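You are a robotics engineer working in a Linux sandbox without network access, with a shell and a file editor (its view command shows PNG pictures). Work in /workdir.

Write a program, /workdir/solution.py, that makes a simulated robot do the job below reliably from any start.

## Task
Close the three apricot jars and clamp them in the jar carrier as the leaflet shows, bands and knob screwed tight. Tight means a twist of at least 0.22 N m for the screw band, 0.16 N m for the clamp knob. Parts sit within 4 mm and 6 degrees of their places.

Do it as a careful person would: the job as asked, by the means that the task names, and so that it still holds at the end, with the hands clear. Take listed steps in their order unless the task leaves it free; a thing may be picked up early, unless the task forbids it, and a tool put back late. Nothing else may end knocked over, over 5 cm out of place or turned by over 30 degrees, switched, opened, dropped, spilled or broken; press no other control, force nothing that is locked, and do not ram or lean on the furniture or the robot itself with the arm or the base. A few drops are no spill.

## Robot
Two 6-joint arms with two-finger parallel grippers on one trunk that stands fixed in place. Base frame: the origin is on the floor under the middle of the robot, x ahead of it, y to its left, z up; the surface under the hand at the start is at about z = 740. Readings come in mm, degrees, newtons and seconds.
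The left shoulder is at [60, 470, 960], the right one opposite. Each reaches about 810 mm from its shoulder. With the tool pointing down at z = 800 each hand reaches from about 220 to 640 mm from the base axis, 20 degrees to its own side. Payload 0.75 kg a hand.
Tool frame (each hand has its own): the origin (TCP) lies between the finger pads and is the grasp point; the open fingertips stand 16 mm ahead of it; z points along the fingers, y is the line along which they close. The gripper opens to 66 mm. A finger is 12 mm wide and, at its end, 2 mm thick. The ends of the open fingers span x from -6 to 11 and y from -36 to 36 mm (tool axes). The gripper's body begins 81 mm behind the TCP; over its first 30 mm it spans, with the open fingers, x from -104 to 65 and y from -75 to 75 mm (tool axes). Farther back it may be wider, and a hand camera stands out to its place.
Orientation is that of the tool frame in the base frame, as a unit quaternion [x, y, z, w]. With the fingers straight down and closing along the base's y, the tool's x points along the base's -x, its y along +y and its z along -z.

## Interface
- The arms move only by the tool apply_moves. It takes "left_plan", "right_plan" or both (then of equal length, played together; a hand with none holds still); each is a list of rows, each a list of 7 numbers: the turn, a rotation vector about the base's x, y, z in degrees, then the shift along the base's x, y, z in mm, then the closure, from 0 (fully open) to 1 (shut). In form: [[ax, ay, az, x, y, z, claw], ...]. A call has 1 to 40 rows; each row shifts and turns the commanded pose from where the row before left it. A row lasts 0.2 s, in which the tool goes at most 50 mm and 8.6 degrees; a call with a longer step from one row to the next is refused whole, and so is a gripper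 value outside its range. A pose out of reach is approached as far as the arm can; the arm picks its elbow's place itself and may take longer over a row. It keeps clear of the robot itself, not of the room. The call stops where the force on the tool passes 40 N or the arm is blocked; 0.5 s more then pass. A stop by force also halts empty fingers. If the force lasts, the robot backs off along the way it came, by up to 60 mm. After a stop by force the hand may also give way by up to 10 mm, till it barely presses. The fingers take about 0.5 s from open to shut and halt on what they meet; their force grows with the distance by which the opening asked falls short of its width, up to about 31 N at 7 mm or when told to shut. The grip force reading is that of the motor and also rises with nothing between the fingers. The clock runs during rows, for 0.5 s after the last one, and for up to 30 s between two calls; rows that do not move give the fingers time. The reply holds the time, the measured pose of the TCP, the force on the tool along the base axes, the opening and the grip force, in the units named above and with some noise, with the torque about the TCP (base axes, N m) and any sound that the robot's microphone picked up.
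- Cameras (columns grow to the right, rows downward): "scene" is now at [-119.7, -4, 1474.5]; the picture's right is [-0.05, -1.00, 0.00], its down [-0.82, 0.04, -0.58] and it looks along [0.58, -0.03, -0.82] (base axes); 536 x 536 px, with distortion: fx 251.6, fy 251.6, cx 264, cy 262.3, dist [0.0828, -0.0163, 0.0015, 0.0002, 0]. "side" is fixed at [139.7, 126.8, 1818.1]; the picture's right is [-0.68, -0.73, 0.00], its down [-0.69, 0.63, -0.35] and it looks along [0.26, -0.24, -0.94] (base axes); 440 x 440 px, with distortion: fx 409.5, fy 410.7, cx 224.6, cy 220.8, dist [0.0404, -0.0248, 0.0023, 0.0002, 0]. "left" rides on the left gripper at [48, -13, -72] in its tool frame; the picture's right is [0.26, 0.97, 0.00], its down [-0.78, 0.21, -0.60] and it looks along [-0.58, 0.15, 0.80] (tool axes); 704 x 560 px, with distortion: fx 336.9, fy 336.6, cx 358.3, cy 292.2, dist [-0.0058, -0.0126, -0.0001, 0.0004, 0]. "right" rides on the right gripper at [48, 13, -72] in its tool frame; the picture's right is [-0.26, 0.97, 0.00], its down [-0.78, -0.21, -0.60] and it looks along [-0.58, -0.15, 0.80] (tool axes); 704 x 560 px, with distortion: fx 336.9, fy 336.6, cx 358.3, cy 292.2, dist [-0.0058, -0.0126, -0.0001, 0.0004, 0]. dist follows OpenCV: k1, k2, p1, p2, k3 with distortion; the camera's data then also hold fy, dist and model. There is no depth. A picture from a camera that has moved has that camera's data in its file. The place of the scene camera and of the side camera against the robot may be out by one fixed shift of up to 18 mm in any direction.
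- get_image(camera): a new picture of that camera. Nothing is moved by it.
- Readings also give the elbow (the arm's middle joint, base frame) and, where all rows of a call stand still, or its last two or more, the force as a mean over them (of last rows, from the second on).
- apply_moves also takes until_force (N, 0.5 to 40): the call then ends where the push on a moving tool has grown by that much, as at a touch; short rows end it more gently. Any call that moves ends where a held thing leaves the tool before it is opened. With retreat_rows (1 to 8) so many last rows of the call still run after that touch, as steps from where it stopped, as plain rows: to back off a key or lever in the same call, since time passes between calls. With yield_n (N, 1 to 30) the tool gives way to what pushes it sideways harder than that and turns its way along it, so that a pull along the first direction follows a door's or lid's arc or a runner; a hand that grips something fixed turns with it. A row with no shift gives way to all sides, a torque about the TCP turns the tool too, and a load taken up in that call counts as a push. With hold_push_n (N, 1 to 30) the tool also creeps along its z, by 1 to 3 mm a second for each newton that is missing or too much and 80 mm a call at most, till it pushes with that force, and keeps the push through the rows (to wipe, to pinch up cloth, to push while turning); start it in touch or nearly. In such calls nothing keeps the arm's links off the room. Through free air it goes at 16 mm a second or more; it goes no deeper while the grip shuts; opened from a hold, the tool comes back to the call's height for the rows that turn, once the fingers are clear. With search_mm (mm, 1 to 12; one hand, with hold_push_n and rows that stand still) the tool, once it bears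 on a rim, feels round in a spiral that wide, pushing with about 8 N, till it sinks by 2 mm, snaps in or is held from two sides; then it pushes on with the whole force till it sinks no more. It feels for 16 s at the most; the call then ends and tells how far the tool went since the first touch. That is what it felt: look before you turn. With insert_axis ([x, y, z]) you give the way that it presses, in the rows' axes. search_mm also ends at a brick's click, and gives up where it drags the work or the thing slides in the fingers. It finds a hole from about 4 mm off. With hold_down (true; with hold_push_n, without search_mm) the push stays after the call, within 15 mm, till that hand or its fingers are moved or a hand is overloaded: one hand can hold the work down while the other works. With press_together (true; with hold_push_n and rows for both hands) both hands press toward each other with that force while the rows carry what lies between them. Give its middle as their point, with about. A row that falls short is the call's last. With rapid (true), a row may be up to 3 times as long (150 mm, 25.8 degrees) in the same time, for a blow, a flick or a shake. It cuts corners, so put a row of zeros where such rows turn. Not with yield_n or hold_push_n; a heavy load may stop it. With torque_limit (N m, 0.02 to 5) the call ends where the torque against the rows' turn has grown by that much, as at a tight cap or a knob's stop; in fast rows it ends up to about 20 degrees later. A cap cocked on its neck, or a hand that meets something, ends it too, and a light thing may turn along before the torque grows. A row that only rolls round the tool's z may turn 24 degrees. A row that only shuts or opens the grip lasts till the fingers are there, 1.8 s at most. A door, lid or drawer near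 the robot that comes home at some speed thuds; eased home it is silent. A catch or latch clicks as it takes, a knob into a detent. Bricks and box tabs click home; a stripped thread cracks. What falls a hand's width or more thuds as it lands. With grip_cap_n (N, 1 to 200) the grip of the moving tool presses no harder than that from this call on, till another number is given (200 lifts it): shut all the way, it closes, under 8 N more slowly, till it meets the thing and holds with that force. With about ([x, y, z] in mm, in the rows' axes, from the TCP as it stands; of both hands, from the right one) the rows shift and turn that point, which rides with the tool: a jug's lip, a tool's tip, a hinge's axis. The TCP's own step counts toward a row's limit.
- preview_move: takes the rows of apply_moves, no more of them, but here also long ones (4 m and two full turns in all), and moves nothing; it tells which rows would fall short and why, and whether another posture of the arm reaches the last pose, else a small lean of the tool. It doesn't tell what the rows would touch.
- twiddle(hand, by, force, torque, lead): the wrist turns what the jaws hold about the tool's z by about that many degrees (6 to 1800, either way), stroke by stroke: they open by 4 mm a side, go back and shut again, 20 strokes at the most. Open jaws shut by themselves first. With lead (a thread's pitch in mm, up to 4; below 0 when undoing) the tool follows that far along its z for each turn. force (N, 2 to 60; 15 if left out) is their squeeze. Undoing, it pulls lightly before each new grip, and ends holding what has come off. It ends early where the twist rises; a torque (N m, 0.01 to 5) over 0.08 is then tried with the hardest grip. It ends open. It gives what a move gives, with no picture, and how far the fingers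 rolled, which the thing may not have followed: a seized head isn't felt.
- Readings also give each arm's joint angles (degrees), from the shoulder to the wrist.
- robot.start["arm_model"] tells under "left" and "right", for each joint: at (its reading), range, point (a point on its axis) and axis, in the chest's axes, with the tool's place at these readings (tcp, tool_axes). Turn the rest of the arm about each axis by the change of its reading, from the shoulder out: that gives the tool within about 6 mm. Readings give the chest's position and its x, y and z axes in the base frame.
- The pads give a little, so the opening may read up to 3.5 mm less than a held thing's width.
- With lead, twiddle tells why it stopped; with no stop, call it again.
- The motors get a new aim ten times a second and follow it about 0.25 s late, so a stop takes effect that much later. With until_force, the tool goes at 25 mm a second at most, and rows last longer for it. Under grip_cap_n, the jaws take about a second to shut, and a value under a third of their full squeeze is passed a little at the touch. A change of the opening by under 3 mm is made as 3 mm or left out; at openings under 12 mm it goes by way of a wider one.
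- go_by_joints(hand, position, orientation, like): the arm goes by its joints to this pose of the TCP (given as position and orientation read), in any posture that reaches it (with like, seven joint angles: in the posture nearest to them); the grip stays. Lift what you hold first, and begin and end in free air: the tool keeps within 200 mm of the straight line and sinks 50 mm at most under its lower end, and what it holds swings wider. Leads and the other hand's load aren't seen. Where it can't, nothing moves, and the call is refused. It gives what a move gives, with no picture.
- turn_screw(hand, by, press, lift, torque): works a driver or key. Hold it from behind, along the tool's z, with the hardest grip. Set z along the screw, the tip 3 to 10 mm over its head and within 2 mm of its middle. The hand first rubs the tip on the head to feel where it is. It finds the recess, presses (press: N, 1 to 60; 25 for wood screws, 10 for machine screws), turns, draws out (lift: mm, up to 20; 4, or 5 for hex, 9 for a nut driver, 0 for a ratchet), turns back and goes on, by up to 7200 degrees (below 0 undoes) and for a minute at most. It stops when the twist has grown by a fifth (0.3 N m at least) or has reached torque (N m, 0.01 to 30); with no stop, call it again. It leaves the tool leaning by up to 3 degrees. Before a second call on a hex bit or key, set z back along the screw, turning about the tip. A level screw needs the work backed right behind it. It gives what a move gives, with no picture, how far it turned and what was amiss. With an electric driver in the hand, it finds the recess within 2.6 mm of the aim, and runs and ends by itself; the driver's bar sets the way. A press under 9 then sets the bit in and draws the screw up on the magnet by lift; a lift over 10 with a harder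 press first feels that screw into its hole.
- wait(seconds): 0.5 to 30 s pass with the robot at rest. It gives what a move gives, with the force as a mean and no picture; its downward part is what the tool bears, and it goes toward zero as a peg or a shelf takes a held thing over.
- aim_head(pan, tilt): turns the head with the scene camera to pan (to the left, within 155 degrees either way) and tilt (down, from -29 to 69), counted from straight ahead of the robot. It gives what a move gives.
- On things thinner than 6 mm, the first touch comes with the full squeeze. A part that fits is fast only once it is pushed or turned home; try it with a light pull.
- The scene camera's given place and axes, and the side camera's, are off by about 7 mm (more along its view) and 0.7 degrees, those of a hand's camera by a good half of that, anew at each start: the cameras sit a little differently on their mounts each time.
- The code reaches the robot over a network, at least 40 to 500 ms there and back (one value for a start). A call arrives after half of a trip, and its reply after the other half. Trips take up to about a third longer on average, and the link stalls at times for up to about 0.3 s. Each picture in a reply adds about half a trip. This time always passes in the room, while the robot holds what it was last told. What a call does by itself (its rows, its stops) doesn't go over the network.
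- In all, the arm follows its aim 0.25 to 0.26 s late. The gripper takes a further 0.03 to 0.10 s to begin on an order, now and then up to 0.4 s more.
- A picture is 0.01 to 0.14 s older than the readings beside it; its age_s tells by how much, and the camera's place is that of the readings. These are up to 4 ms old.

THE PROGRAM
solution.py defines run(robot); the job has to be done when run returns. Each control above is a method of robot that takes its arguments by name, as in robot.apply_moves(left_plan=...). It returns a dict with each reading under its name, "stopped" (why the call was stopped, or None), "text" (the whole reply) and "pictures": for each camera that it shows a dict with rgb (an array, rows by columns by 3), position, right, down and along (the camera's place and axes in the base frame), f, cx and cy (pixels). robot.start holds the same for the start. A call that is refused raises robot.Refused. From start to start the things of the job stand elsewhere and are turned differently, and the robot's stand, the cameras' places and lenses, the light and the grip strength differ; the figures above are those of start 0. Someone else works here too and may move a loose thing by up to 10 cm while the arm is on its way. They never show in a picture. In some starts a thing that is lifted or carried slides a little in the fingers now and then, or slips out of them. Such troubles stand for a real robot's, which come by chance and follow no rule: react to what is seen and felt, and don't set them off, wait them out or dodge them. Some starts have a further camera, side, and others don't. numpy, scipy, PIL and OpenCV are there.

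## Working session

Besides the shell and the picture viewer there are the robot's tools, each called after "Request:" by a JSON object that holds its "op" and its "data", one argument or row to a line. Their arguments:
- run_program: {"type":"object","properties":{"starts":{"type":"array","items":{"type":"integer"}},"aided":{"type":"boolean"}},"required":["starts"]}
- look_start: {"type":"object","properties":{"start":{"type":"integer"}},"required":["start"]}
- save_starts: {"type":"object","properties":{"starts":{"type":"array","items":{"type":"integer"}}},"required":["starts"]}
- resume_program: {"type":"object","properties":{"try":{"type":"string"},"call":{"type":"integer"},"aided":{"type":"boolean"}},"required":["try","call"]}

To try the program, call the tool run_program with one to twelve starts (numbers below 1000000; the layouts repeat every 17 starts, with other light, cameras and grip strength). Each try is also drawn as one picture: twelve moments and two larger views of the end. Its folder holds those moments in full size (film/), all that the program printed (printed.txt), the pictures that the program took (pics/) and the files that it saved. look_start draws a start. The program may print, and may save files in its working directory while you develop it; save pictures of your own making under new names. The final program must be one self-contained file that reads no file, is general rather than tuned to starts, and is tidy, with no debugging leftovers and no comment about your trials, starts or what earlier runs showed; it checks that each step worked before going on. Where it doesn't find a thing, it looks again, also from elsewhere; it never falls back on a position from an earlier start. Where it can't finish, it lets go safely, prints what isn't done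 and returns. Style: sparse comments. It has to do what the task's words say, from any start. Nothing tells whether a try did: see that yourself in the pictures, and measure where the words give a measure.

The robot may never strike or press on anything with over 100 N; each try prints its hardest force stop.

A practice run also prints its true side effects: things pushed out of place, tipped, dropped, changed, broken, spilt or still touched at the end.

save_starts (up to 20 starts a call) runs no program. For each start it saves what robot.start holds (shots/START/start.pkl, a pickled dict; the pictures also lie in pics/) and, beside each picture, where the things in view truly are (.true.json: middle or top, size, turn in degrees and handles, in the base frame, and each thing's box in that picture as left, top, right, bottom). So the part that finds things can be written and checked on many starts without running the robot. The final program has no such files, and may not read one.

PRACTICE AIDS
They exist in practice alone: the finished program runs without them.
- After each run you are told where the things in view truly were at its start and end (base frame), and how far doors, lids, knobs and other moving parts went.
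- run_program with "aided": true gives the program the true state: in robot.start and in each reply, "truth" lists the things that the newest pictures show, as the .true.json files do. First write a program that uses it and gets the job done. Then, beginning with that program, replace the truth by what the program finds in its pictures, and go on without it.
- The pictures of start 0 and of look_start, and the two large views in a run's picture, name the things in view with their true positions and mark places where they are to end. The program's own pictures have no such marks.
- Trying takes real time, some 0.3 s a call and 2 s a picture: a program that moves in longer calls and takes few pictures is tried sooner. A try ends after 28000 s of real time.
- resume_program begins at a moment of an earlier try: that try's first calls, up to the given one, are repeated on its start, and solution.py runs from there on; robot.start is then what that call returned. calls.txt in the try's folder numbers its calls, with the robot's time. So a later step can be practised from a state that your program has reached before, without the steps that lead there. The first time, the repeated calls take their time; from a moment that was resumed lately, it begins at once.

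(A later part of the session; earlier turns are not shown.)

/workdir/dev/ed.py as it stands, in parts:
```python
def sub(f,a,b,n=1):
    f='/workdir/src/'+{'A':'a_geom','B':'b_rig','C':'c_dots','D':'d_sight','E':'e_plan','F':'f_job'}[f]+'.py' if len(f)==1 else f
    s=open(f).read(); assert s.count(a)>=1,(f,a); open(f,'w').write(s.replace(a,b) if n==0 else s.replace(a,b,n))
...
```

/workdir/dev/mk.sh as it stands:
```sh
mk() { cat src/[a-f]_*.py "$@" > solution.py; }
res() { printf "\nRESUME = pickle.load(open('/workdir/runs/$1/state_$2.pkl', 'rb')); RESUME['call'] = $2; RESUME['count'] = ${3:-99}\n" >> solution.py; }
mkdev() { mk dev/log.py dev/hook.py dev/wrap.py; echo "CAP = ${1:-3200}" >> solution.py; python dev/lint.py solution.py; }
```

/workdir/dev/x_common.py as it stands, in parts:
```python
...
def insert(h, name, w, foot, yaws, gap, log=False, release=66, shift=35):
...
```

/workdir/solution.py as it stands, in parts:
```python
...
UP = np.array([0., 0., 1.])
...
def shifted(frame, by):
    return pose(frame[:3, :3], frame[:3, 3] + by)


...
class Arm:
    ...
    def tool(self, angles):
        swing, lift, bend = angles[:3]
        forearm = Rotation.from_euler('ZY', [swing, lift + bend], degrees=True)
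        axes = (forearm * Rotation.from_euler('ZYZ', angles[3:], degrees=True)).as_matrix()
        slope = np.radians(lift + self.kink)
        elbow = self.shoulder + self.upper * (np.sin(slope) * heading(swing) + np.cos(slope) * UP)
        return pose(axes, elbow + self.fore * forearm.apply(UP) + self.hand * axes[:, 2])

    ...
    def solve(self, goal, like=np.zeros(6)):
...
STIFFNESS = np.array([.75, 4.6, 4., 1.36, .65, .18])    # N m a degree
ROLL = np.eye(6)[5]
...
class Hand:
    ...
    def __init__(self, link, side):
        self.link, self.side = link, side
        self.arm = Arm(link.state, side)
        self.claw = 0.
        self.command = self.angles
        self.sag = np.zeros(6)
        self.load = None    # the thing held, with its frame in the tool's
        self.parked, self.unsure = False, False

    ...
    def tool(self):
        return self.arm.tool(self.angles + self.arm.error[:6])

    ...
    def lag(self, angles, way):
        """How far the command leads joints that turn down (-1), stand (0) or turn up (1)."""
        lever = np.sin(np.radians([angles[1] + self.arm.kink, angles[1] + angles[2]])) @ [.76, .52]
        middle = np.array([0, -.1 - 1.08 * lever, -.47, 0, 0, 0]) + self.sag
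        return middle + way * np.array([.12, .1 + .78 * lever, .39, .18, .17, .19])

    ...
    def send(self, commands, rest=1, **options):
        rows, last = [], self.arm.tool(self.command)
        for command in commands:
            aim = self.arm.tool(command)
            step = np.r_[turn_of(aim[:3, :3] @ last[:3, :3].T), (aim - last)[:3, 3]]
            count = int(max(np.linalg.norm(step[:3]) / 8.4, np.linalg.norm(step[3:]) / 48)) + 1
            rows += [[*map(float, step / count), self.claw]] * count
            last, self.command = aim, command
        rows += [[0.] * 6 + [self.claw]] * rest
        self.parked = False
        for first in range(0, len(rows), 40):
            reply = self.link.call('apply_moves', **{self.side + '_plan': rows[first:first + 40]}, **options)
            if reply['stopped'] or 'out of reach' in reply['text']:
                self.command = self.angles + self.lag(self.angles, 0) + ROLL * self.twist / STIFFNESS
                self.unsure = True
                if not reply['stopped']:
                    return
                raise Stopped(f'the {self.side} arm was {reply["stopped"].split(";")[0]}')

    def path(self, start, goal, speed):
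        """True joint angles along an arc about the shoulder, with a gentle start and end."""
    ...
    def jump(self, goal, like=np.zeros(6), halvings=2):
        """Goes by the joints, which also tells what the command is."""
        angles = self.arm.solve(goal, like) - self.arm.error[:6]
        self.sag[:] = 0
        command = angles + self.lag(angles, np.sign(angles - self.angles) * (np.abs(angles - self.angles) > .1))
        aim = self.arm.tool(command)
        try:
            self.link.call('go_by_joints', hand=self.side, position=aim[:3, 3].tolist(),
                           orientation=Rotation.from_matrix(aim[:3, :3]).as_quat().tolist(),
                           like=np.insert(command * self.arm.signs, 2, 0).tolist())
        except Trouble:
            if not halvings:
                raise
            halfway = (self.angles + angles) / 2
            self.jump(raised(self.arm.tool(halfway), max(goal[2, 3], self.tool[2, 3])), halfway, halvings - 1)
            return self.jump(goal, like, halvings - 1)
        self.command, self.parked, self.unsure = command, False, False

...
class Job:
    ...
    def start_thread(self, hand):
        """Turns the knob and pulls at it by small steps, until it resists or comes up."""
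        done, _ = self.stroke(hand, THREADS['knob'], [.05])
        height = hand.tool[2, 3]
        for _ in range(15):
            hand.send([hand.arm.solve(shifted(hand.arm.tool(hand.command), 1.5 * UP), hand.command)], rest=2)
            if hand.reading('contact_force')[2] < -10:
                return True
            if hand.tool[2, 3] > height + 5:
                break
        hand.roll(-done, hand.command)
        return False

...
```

```bash
cd /workdir; cat src/a_geom.py src/e_plan.py; cat dev/hook.py dev/wrap.py dev/sends.py dev/log.py dev/ed.py
```

```text
"""Closes three jars and clamps them in their carrier.

The hand cameras find the parts by their colours and outlines, and the dots in the carrier's wells calibrate the arms.
The carrier is brought between the arms and filled in the leaflet's order; one hand holds a jar while the other screws.
"""
from collections import namedtuple
from functools import lru_cache

import cv2
import numpy as np
from scipy import ndimage
from scipy.optimize import least_squares
from scipy.spatial import cKDTree
from scipy.spatial.transform import Rotation

HANDS = ('left', 'right')
UP = np.array([0., 0., 1.])
TABLE = 740.

# In mm. grip is the TCP's height over the foot; bodies are upright cylinders (radius, height).
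Shape = namedtuple('Shape', 'count radius height grip width opening bodies')
SHAPES = {
    'carrier': Shape(1, 88, 132, 120, 7.5, 28, [(88, 24), (5, 132)]),
    'jar': Shape(3, 28, 90, 66, 54.7, 66, [(28, 90)]),
    'fallen jar': Shape(3, 50, 56, 33, 54.7, 66, [(54, 56)]),
    'lid': Shape(3, 22.5, 13, 20, 43.9, 62, [(23, 13)]),
    'band': Shape(3, 27, 20, 20, 52.4, 66, [(27, 20)]),
    'star': Shape(1, 80, 16, 21, 22.3, 42, [(80, 3), (12, 16)]),
    'knob': Shape(1, 18, 28, 26, 34.3, 54, [(18, 28)]),
}
SEAT = {'jar': 8, 'lid': 92, 'band': 88, 'star': 108, 'knob': 124.5}    # the foot's height in the full carrier
HEAVY = {'carrier': 530, 'jar': 570, 'fallen jar': 570}    # how far an arm is best stretched with them
WELL_OFFSET = 52.
Thing = namedtuple('Thing', 'kind frame')


def turn(vector):
    return Rotation.from_rotvec(vector, degrees=True).as_matrix()


def turn_of(matrix):
    return Rotation.from_matrix(matrix).as_rotvec(degrees=True)


def pose(rotation=np.eye(3), place=(0, 0, 0)):
    result = np.eye(4)
    result[:3, :3], result[:3, 3] = rotation, place
    return result


def shifted(frame, by):
    return pose(frame[:3, :3], frame[:3, 3] + by)


def raised(frame, height):
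    return shifted(frame, UP * max(height - frame[2, 3], 0))


def difference(frame, other):
    return np.r_[(frame - other)[:3, 3], turn_of(frame[:3, :3] @ other[:3, :3].T)]


def apply(frame, points):
    return np.asarray(points, float) @ frame[:3, :3].T + frame[:3, 3]


def heading(angle):
    angle = np.radians(angle)
    return np.stack([np.cos(angle), np.sin(angle), 0 * angle], -1)


def box(*spans, step=6):
    grids = [np.linspace(low, high, int(np.ceil((high - low) / step)) + 1) for low, high in spans]
    return np.stack(np.meshgrid(*grids), -1).reshape(-1, 3)


def bearing(vector):
    return np.degrees(np.arctan2(vector[1], vector[0]))


def wrap(angle, period=360.):
    return (angle + period / 2) % period - period / 2


def flat(vector):
    return np.linalg.norm(np.asarray(vector)[..., :2], axis=-1)


def upright(place, yaw=0.):
    return pose(turn(UP * yaw), place)


def yaw_of(frame):
    return bearing(frame[:3, 0])


def on_table(frame):
    return upright([*frame[:2, 3], TABLE], yaw_of(frame))


def tilt_of(frame):
    return np.degrees(np.arccos(min(frame[2, 2], 1)))


def gap(frame, other):
    return flat((frame - other)[:3, 3])


def downward(yaw, lean=0.):
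    """Tool axes with the camera looking toward yaw and the fingers leaning that way."""
    return turn(UP * yaw) @ turn([0, 180 - lean, 0])


def carry_height(kind=None):
    return TABLE + {'carrier': 235, 'jar': 218}.get(kind, 190)


class Arm:
    """An arm's kinematics, with joint angles counted about +z and +y, and its calibrated errors."""

    def __init__(self, start, side):
        model = start['arm_model'][side]
        self.joints = [j for j, axis in enumerate(model['axis']) if any(axis)]
        at, limits, points, axes = (np.array(model[key], float)[self.joints]
                                    for key in ('at', 'range', 'point', 'axis'))
        self.signs = np.where([1, 0, 0, 1, 0, 1], np.sign(axes[0, 2]), 1)
        self.low, self.high = limits.T + np.outer([1, -1], [7, 1, 5, 7, 3, 7])
        self.shoulder = points[1] + start['chest position']
        upper = points[2] - points[1]
        self.kink = bearing([upper[2], upper @ heading(at[0] * self.signs[0])]) - at[1]
        self.upper, self.fore, self.hand = map(np.linalg.norm, (upper, points[4] - points[2], model['tcp'] - points[4]))
        read = pose(Rotation.from_quat(start[side + '_orientation']).as_matrix(), start[side + '_position'])
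        self.mount = np.linalg.inv(read) @ camera_pose(start['pictures'][side])
        self.error = np.zeros(12)

    def tool(self, angles):
        swing, lift, bend = angles[:3]
        forearm = Rotation.from_euler('ZY', [swing, lift + bend], degrees=True)
        axes = (forearm * Rotation.from_euler('ZYZ', angles[3:], degrees=True)).as_matrix()
        slope = np.radians(lift + self.kink)
        elbow = self.shoulder + self.upper * (np.sin(slope) * heading(swing) + np.cos(slope) * UP)
        return pose(axes, elbow + self.fore * forearm.apply(UP) + self.hand * axes[:, 2])

    def jacobian(self, angles):
        """The tool's shift and turn for a degree of each joint."""
        tool = self.tool(angles)
        return np.array([difference(self.tool(angles + nudge), tool) for nudge in .01 * np.eye(6)]).T / .01

    def stretch(self, goal):
        return np.linalg.norm(goal[:3, 3] - self.hand * goal[:3, 2] - self.shoulder)

    def solve(self, goal, like=np.zeros(6)):
        wrist, span = goal[:3, 3] - self.hand * goal[:3, 2] - self.shoulder, self.stretch(goal)
        swing, slope = bearing(wrist), bearing([wrist[2], flat(wrist)])
        above, below = (np.degrees(np.arccos(np.clip((near ** 2 + span ** 2 - far ** 2) / (2 * near * span), -1, 1)))
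                        for near, far in ((self.upper, self.fore), (self.fore, self.upper)))
        local = Rotation.from_euler('ZY', [swing, slope + below], degrees=True).as_matrix().T @ goal[:3, :3]
        twist = like[3] + wrap(bearing(local[:, 2]) - like[3], 180)
        local = turn(-UP * twist) @ local
        return np.array([swing, slope - above - self.kink, above + below + self.kink, twist,
                         bearing([local[2, 2], local[0, 2]]), bearing([local[1, 1], local[1, 0]])])

    def reaches(self, goal, like=np.zeros(6), limit=590):
        angles = self.solve(goal, like)
        return self.stretch(goal) < limit and np.all((self.low < angles) & (angles < self.high))

    def camera(self, angles, read, error=None):
        """The true pose of the hand's camera, from the pose that is read."""
        error = self.error if error is None else error
        bend = self.tool(angles + error[:6]) @ np.linalg.inv(self.tool(angles))
        return bend @ read @ pose(turn(error[6:9]), error[9:])


def camera_pose(picture):
    axes = np.array([picture['right'], picture['down'], picture['along']], float).T
    return pose(Rotation.from_matrix(axes).as_matrix(), picture['position'])


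class View:
    """A picture with its lens and the pose of its camera."""

    def __init__(self, picture):
        self.rgb = np.asarray(picture['rgb'])
        self.read = self.pose = camera_pose(picture)
        self.lens = np.array([[picture['f'], 0, picture['cx']],
                              [0, picture.get('fy', picture['f']), picture['cy']], [0, 0, 1.]])
        self.dist = np.array(picture.get('dist', np.zeros(5)), float)

    def project(self, points, frame=None):
        frame = self.pose if frame is None else frame
        local = (np.asarray(points, float) - frame[:3, 3]) @ frame[:3, :3]
        x, y = np.moveaxis(np.clip(local[..., :2] / np.maximum(local[..., 2:], 1), -1.6, 1.6), -1, 0)
        k1, k2, p1, p2, k3 = self.dist
        r = x * x + y * y
        gain = 1 + r * (k1 + r * (k2 + r * k3))
        bent = np.stack([x * gain + 2 * p1 * x * y + p2 * (r + 2 * x * x),
                         y * gain + 2 * p2 * x * y + p1 * (r + 2 * y * y)], -1)
        return bent * np.diag(self.lens)[:2] + self.lens[:2, 2]

    def on_plane(self, pixels, z):
        rays = cv2.undistortPoints(np.asarray(pixels, float).reshape(-1, 1, 2), self.lens, self.dist)[:, 0]
        rays = np.c_[rays, np.ones(len(rays))] @ self.pose[:3, :3].T
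        return self.pose[:3, 3] + rays * ((z - self.pose[2, 3]) / np.minimum(rays[:, 2:], -1e-3))


def gripper(opening):
    """Points of the fingers, the rail, the cameras and the wrist in the tool's frame."""
    fingers = finger(opening, np.arange(-74., 17, 6)).reshape(-1, 3)
    return np.vstack([fingers, fingers * [1, -1, 1], box((-24, 19), (-75, 75), (-100, -75), step=12),
                      box((20, 64), (-24, 24), (-93, -71), step=12), box((-117, -38), (-21, 21), (-141, -97), step=16),
                      box((-38, 30), (-37, 37), (-225, -100), step=24)])


def clearance(points, things):
    """The least distance of the points from the robot's base and the things, and the nearest thing."""
    least, nearest = np.maximum(points[:, 0] - BASE[0], points[:, 2] - BASE[1]).min(), None
    for thing in things:
        local = points - thing.frame[:3, 3]
        for radius, height in SHAPES[thing.kind].bodies:
            out, over = flat(local) - radius, local[:, 2] - height
            distance = (np.hypot(np.maximum(out, 0), np.maximum(over, 0)) + np.minimum(np.maximum(out, over), 0)).min()
            if distance < least:
                least, nearest = distance, thing
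    return least, nearest


def way_out(kind, place):
    """The shift that brings a thing out from under the robot's base, which overhangs the table."""
    return np.array([max(BASE[0] + 20 + SHAPES[kind].radius - place[0], 0), 0, 0])


def grasp_pose(kind, foot, yaw, lean):
    axes = downward(yaw, lean)
    low = apply(pose(axes), finger(0, np.array([16.])).reshape(-1, 3))[:, 2].min()
    place = foot + UP * (SHAPES[kind].grip - 8) - 8 * axes[:, 2]
    return raised(pose(axes, place), foot[2] + SHAPES[kind].grip - 17 - low if kind != 'jar' else 0)


def hover_pose(kind, grasp):
    shape = SHAPES[kind]
    return shifted(grasp, grasp[:3, 2] * max(shape.height - shape.grip + 38, 48) / grasp[2, 2])


def lean_of(grip):
    """How far the fingers lean when the thing that they hold stands upright."""
    return bearing(-grip[[2, 0], 2])


def holding_pose(grip, foot, yaw, lean=0.):
    """The tool's pose that stands a thing, held with this grip, upright on its foot."""
    axes = downward(yaw, lean)
    axes = turn(np.degrees(np.cross(axes @ grip[:3, 2], UP))) @ axes
    return pose(axes, foot - axes @ grip[:3, 3])


class Grasp(namedtuple('Grasp', 'score room blocker hand yaw lean')):
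    def over(self, thing):
        return grasp_pose(thing.kind, thing.frame[:3, 3], self.yaw, self.lean)


def approaches(thing, straight, leans):
    """Yaws and leans from which a thing can be taken, and what each costs."""
    if thing.kind == 'fallen jar':    # fingers that lean toward its bottom can stand it up
        return [(yaw_of(thing.frame) + flip, lean, abs(lean + 30) / 20 + 12 * (flip > 0 or lean >= 0))
                for flip in (0, 180) for lean in (-42, -30, -17, 0, 20, 35, 48, 58)]
    return [(straight + swing, lean, abs(swing) * (.1 if lean else .015) + abs(lean) * .05 + 4 * (lean != 0))
            for lean in leans for swing in (range(-135, 136, 15) if lean < 20 else (0, -20, 20, -40, 40))]


def grasp_options(hand, thing, others, leans):
    arm, foot, points = hand.arm, thing.frame[:3, 3], gripper(SHAPES[thing.kind].opening)
    for yaw, lean, cost in approaches(thing, bearing(foot - arm.shoulder), leans):
        grasp = grasp_pose(thing.kind, foot, yaw, lean)
        stops = [grasp, hover_pose(thing.kind, grasp), raised(grasp, carry_height(thing.kind) - 60 * (lean > 55))]
        if all(arm.reaches(stop) and abs(arm.solve(stop)[3]) < 70 for stop in stops):
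            room, blocker = clearance(np.vstack([apply(stop, points) for stop in stops[:2]]), others)
            cost += arm.stretch(grasp) / 200 + .3 * max(arm.stretch(stops[2]) - HEAVY.get(thing.kind, 600), 0)
            yield Grasp(min(room, 14) - cost, room, blocker, hand, yaw, lean)


def best_grasp(hands, thing, others, leans=(-28, -15, 0, 15, 25, 35, 42, 48, 52)):
    options = [option for hand in hands for option in grasp_options(hand, thing, others, leans)]
    if not options:
        raise Trouble(f'the {thing.kind} is out of reach')
    return max(options, key=lambda option: option.score)


def free_spot(hand, thing, swing, lean, others, avoid):
    """A place on the table where the thing can be set down and taken again from straight above."""
    shape, shoulder, best = SHAPES[thing.kind], hand.arm.shoulder, (-np.inf, None)
    points = gripper(shape.opening)
    for spot in box((270, 600), (-520, 520), (TABLE, TABLE), step=25):
        grasp = grasp_pose(thing.kind, spot, bearing(spot - shoulder) + swing, lean)
        if not 300 < flat(spot - shoulder) < 525 - 2 * swing or in_zones(spot, shape.radius + 15, avoid):
            continue
        if not hand.arm.reaches(grasp) or not hand.arm.reaches(raised(grasp, carry_height(thing.kind))):
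            continue
        room = min(70, *(flat(frame[:3, 3] - spot) - SHAPES[kind].radius - shape.radius for kind, frame in others))
        score = min(room, 3 * clearance(apply(grasp, points), others)[0]) - flat(spot - thing.frame[:3, 3]) / 25
        if room > 15 and score > best[0]:
            best = score, spot
    if best[0] < 0:
        raise Trouble(f'there is no room to set the {thing.kind} down')
    return best[1]


def in_zones(place, radius, zones):
    return any(flat(place - middle) < radius + size for middle, size in zones)


def viewpoints(arm, middle, count=7):
    """Poses that show the place from several sides and distances, with the wrist turned differently."""
    dice = np.random.default_rng(1)
    for roll in np.linspace(-80, 80, count):
        for _ in range(300):
            yaw, lean, side, spin, ahead, beside, distance = dice.uniform(
                [-15, -25, -12, -20, -.58, -.1, 240], [15, 25, 12, 20, -.2, .1, 330])
            axes = downward(bearing(middle - arm.shoulder) + yaw, lean) @ turn([side, 0, 0]) @ turn(UP * (roll + spin))
            sight = axes @ [ahead, beside, .8] / np.linalg.norm([ahead, beside, .8])
            goal = pose(axes, middle - distance * sight - axes @ arm.mount[:3, 3])
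            if goal[2, 3] > carry_height() - 10 and goal[0, 3] > BASE[0] + 50 and sight[2] < -.65 and arm.reaches(goal):
                yield goal
                break
_fe, _sh, _sp0 = fit_edges, share, spot
def fit_edges(view, *a, **k):
    f, s = _fe(view, *a, **k); view.scores = (s, 0); view.best = max(s, getattr(view, 'best', 0)); view.top = sorted(getattr(view, 'top', []) + [s] * (a[2] == (4, 2, 0, 2)))[::-1][:3]; return f, s
def share(view, layer, *a, **k):
    c = _sh(view, layer, *a, **k)
    if layer != 'table': view.scores = (view.scores[0], c)
    return c
_spot, _measure, _mc, _fc = spot, measure, measure_carrier, find_carrier
def _fmt(things): return ' '.join('%s(%d,%d)' % (t.kind[0], *t.frame[:2, 3]) for t in things)
def spot(views, known):
    for v in views: record(v, 'spot', known)
    r = _spot(views, known)
    if len(views) > 1: log('stock', _fmt(r))
    return r
def measure(view, kind, guess, spread):
    record(view, 'measure', kind, guess, spread, False); f = _measure(view, kind, guess, spread)
    d = None if f is None else difference(f, guess)
    if f is None: log('NONE', kind, view.tag, np.array(view.scores) * 100)
    else: log('m', kind, view.tag.replace('/find_in_carrier', ''), d, np.array([view.best, view.scores[1]]) * 100)
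    return f
def measure_carrier(view, guess, fitted, load=None):
    record(view, 'carrier', guess, fitted, load); f = _mc(view, guess, fitted, load)
    if f is None: log('NONE carrier', view.tag, view.scores[0])
    else: log('c', view.tag, difference(f, guess), round(view.scores[0] * 100))
    return f
def find_carrier(views, fitted, yaw):
    try: f = _fc(views, fitted, yaw)
    except Trouble:
        for v in views: record(v, 'find')
        raise
    log('found', f[:2, 3], round(yaw_of(f)), np.array([v.top for v in views if getattr(v, 'top', 0)]) * 100); return f
_ml = measure_load
def measure_load(view, load):
    g = view.tool @ load.frame; record(view, 'measure', load.kind, g, (3, 3, 3), True); r = _ml(view, load)
    if r is None: log('NONE', load.kind, view.tag, np.array(view.scores) * 100, 'w', view.width)
    else: log('m', load.kind, view.tag.replace('/regard', '').replace('/check_grip', ''), difference(view.tool @ r.frame, g), np.array([view.best, 1]) * 100)
    return r
SENDS = open('sends.pkl', 'wb')
_send3 = Hand.send
def _send4(self, commands, *a, **k):
    names = [f.name for f in traceback.extract_stack()[-6:-1] if not f.name.startswith('_')]
    d = dict(side=self.side, names=names, load=self.load and self.load.kind, a0=self.angles, c0=self.command, sag=self.sag.copy(), cs=np.array(commands), F0=self.reading('contact_force'), t0=self.link.state['time_s'], unsure=self.unsure, kink=self.arm.kink)
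    try: _send3(self, commands, *a, **k)
    finally:
        d.update(a1=self.angles, c1=self.command, F=self.reading('contact_force'), M=self.reading('moment'), t1=self.link.state['time_s'], stopped=self.link.state['stopped'], w=self.width, p=self.tool[:3, 3], raw=self.reading('joint angles'))
        pickle.dump(d, SENDS); SENDS.flush()
Hand.send = _send4


import pickle, traceback, sys, time
np.set_printoptions(precision=1, suppress=True, linewidth=200)
OUT = open('out.txt', 'w'); SH = open('shots.pkl', 'wb'); G = {'n': 0, 'c': 0}
def log(*a):
    _print('%.0f #%d' % (G['link'].state['time_s'], G['n']), *a, file=OUT, flush=True)
_print = print
def print(*a): _print(*a); log('TROUBLE' if ':' in a[0] else 'DONE', *a)
def mark(job, name):
    log(name, 'call', G['c'])
    pickle.dump(dict(name=name, things=[tuple(t) for t in job.things], carrier=job.carrier, fitted=job.fitted, start=G['start'],
        hands={s: (h.arm.error, h.claw, h.command, h.sag, h.parked) for s, h in job.hands.items()}), open('state_%d.pkl' % G['c'], 'wb'))
_call = Link.call
def _counted(self, name, **a):
    if self.state['time_s'] > globals().get('CAP', 2500) and 'RESUME' not in globals(): raise RuntimeError('time cap')
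    G['c'] += 1
    try: r = _call(self, name, **a)
    except Trouble as t: log('refused', str(t)[:120]); raise
    if 'out of reach' in r['text'] and not r['stopped']: log('short', '/'.join(f.name for f in traceback.extract_stack()[-6:-2]), r['text'].split('out of reach')[1][:110].split('\n')[0])
    if 'thud' in r['text'] or 'crack' in r['text']: log('SOUND', [l for l in r['text'].split('\n') if 'thud' in l or 'crack' in l][0][:120])
    f = max(np.linalg.norm(r[s + '_contact_force']) for s in HANDS)
    if f > 30 or r['stopped'] and 'torque' not in r['stopped']: log('force', round(f), '/'.join(f.name for f in traceback.extract_stack()[-6:-2]), (r['stopped'] or '')[:90])
    return r
Link.call = _counted
_settle = Hand.settle
def _logged(self, goal, *a):
    c = G['c']; _settle(self, goal, *a)
    if G['c'] - c >= 12: log('unsettled', self.side[0], traceback.extract_stack()[-2].name, self.miss(goal), 'sag', self.sag)
Hand.settle = _logged
def as_things(truth):
    out = []
    for t in truth or []:
        k = t['name'].split()[-1]
        if k not in SHAPES: continue
        p = np.array(t['centre'], float) - UP * SHAPES[k].height / 2; y = t['yaw'] + 90
        if k == 'star': p = p - 16.1 * heading(y)
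        out.append(Thing(k, upright(p, y)))
    return out
_li = Link.__init__
def _init(self, robot):
    _li(self, robot); G['link'] = self
    if 'RESUME' in globals(): self.state = RESUME['start']
    G['start'] = {k: v for k, v in self.state.items() if k != 'pictures'}
    G['start']['pictures'] = {c: {k: v for k, v in p.items() if k != 'rgb'} for c, p in self.state['pictures'].items()}
_ji = Job.__init__; _steps = Job.steps
def _jinit(self, robot):
    _ji(self, robot); G['job'] = self
    if 'RESUME' in globals():
        self.link.state = robot.start; r = RESUME; G['c'] = r['call']
        self.things = [Thing(*t) for t in r['things']]; self.carrier = r['carrier']; self.fitted = r['fitted']; self.calibrated = True; self.let_go, self.take_stock, lg, ts = (lambda: setattr(self, 'let_go', lg)), (lambda: setattr(self, 'take_stock', ts)), self.let_go, self.take_stock
        for s, h in self.hands.items(): h.arm.error, h.claw, h.command, h.sag, h.parked = r['hands'][s]
def _rest(self):
    S = list(_steps(self))
    S = [(n, (lambda *a, n=n, f=f: (mark(self, n), f(*a))), a) for n, f, a in S]
    return S[[s[0] for s in S].index(RESUME['name']):][:RESUME.get('count', 99)] if 'RESUME' in globals() else S[:globals().get('STEPS', 99)]
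_seated, _stroke, _send, _st = Job.is_seated, Job.stroke, Hand.send, Job.start_thread
def _is_seated(self, frame, kind, well, over=0):
    r = _seated(self, frame, kind, well, over); log('sits' if traceback.extract_stack()[-2].name == 'fit' else 'sits2', kind, None if frame is None else difference(frame, self.seat(kind, well)), '' if r else 'BAD'); return r
def _stroke2(self, hand, thread, running):
    G['tw'] = []; base = np.median(running); d, t = _stroke(self, hand, thread, running); log('stroke', round(d), *[round(x - base, 2) for x in G.pop('tw')]); return d, t
def _send2(self, *a, **k):
    z = self.tool[2, 3]
    try: _send(self, *a, **k)
    finally:
        if 'tw' in G: G['tw'].append(self.twist)
    if 'start_thread' in [f.name for f in traceback.extract_stack()[-3:-1]]: log('pull', round(self.tool[2, 3], 1), self.reading('contact_force')[2])
Job.is_seated, Job.stroke, Hand.send = _is_seated, _stroke2, _send2
Job.__init__ = _jinit; Job.steps = _rest
Link.__init__ = _init
def _look(self, camera):
    r = self.robot.get_image(camera=camera); v = View(r['pictures'][camera]); v.truth = r.get('truth'); G['n'] += 1; G['c'] += 1; v.n = G['n']
    v.tag = '/'.join(f.name for f in traceback.extract_stack()[-5:-2] if f.name not in ('run', '_run', '<module>'))
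    return v
Link.look = _look
def record(view, what, *args):
    d = {k: x for k, x in view.__dict__.items() if k in ('read', 'pose', 'tool', 'lens', 'dist', 'side', 'width', 'angles', 'truth', 'n', 'tag')}
    if not hasattr(view, 'saved'): d['png'] = cv2.imencode('.jpg', view.rgb[..., ::-1], [cv2.IMWRITE_JPEG_QUALITY, 97, cv2.IMWRITE_JPEG_SAMPLING_FACTOR, cv2.IMWRITE_JPEG_SAMPLING_FACTOR_444])[1]; view.saved = True
    pickle.dump((what, d, [[tuple(t) for t in a] if isinstance(a, list) else tuple(a) if isinstance(a, Thing) else a for a in args]), SH); SH.flush()
_cal = calibrate
def calibrate(arms, s):
    r = _cal(arms, s); log('cal', [len(g) for g in s], r[:2, 3], round(yaw_of(r), 1)); G['err'] = [a.error for a in arms.values()]; return r
_run = run
def run(robot):
    try: _run(robot)
    except Exception: log('CAP' if 'time cap' in traceback.format_exc() else traceback.format_exc()[-900:])
    import resource; log('end', 'cpu %.0f' % time.process_time(), 'MB', resource.getrusage(0).ru_maxrss // 1000)
def sub(f,a,b,n=1):
    f='/workdir/src/'+{'A':'a_geom','B':'b_rig','C':'c_dots','D':'d_sight','E':'e_plan','F':'f_job'}[f]+'.py' if len(f)==1 else f
    s=open(f).read(); assert s.count(a)>=1,(f,a); open(f,'w').write(s.replace(a,b) if n==0 else s.replace(a,b,n))
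def between(f,a,b,new):
    f='/workdir/src/'+{'A':'a_geom','B':'b_rig','C':'c_dots','D':'d_sight','E':'e_plan','F':'f_job'}[f]+'.py' if len(f)==1 else f
    s=open(f).read(); i=s.index(a); j=s.index(b,i) if b else len(s); open(f,'w').write(s[:i]+new+s[j:])
```

```bash
cd /workdir; cp -r src old/src_055; python - <<'E'
import sys; sys.path.insert(0,'dev')
from ed import *
sub('B',"""        self.sag = np.zeros(6)
        self.load""","""        self.sag = np.zeros(6)
        self.bias = np.zeros(6)    # the part of the command that the robot itself adds after a stop
        self.load""")
sub('B',"rows, last = [], self.arm.tool(self.command)\n","rows, last = [], self.arm.tool(self.command - self.bias)\n")
sub('B',"            aim = self.arm.tool(command)\n            step","            aim = self.arm.tool(command - self.bias)\n            step")
sub('B',"""                self.command = self.angles + self.lag(self.angles, 0) + ROLL * self.twist / STIFFNESS
                self.unsure = True
""","""                self.bias, self.unsure = self.lag(self.angles, 0), True
                self.command = self.angles + self.bias + ROLL * self.twist / STIFFNESS
""")
sub('B',"self.command, self.parked, self.unsure = command, False, False","self.command, self.bias, self.parked, self.unsure = command, np.zeros(6), False, False")
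sub('F',"""        for _ in range(15):
            hand.send([hand.arm.solve(shifted(hand.arm.tool(hand.command), 1.5 * UP)""","""        for _ in range(25):
            hand.send([hand.arm.solve(shifted(hand.arm.tool(hand.command), 2 * UP)""")
E
diff -r old/src_055 src; . dev/mk.sh; mk dev/log.py dev/hook.py dev/wrap.py dev/sends.py; echo "CAP = 3600" >> solution.py; python dev/lint.py solution.py; cat dev/sd.py; ls runs | tail -14
```

```text
diff -r old/src_055/b_rig.py src/b_rig.py
45a46
>         self.bias = np.zeros(6)    # the part of the command that the robot itself adds after a stop
107c108
<         rows, last = [], self.arm.tool(self.command)
---
>         rows, last = [], self.arm.tool(self.command - self.bias)
109c110
<             aim = self.arm.tool(command)
---
>             aim = self.arm.tool(command - self.bias)
119,120c120,121
<                 self.command = self.angles + self.lag(self.angles, 0) + ROLL * self.twist / STIFFNESS
<                 self.unsure = True
---
>                 self.bias, self.unsure = self.lag(self.angles, 0), True
>                 self.command = self.angles + self.bias + ROLL * self.twist / STIFFNESS
243c244
<         self.command, self.parked, self.unsure = command, False, False
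---
>         self.command, self.bias, self.parked, self.unsure = command, np.zeros(6), False, False
diff -r old/src_055/f_job.py src/f_job.py
435,436c435,436
<         for _ in range(15):
<             hand.send([hand.arm.solve(shifted(hand.arm.tool(hand.command), 1.5 * UP), hand.command)], rest=2)
---
>         for _ in range(25):
>             hand.send([hand.arm.solve(shifted(hand.arm.tool(hand.command), 2 * UP), hand.command)], rest=2)
undefined RESUME in _init
undefined RESUME in _jinit
undefined RESUME in _rest
unused {'_st', 'CAP', 'as_things', '_', 'sys', '_sp0'}
import pickle,glob,numpy as np
np.set_printoptions(precision=2, suppress=True, linewidth=220, sign=' ')
def sends(r):
    out=[]
    with open(f'/workdir/runs/{r}/sends.pkl','rb') as f:
        while True:
            try: out.append(pickle.load(f))
            except EOFError: return out
def show(S,t0,t1):
    for d in S:
        if t0<=d['t1']<=t1: print('%.0f %s %-14s'%(d['t1'],d['side'][0],'/'.join(d['names'][-2:])[-14:]),'mv',(d['a1']-d['a0'])[:5],'lead',(d['c1']-d['a1'])[:5],'sag',d['sag'][:5].round(1),'F',d['F'].round())
def plot(specs):
    import cv2
    H=300; W=1700; im=np.full((H*len(specs),W,3),255,np.uint8)
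    for j,(r,side,t0,t1) in enumerate(specs):
        S=[d for d in sends(r) if d['side']==side and t0<d['t1']<t1]
        L=np.array([d['c1']-d['a1'] for d in S]); dx=(W-20)/len(S); y=lambda v:int(H*j+110-v*40)
        for v in (-2,-1,0,1,2): cv2.line(im,(0,y(v)),(W,y(v)),(200,200,200),1)
        p=None; col=0
        for i,d in enumerate(S):
            x=int(10+i*dx); n=d['names'][-2]
            if n!=p:
                t=np.full((12,70,3),255,np.uint8); cv2.putText(t,n[:9],(0,9),0,.35,(0,0,0),1); t=np.rot90(t)
                im[H*j+225:H*j+295,max(x-6,0):max(x-6,0)+12]=np.minimum(im[H*j+225:H*j+295,max(x-6,0):max(x-6,0)+12],t[:,:im[H*j+225:H*j+295,max(x-6,0):max(x-6,0)+12].shape[1]])
            p=n
            if d['stopped']: cv2.line(im,(x,H*j),(x,H*j+220),(0,0,255),1)
            if i and np.abs(S[i-1]['c1']-d['c0']).max()>1e-6: cv2.line(im,(x-2,H*j),(x-2,H*j+220),(0,0,0),1)
        for v,c in ((L[:,4],(255,0,0)),(L[:,2]+.47,(0,140,255)),(L[:,0],(0,160,0))):
            pts=np.array([(int(10+i*dx),y(a)) for i,a in enumerate(v)]); cv2.polylines(im,[pts],False,c,1,cv2.LINE_AA)
            for q in pts: cv2.circle(im,tuple(map(int,q)),2,c,-1)
    cv2.imwrite('/workdir/tmp/m.png',im)
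053_start67
054_start52
055_start68
055_start69
055_start70
055_start71
055_start72
055_start73
055_start74
055_start75
055_start76
055_start77
055_start78
055_start79
```

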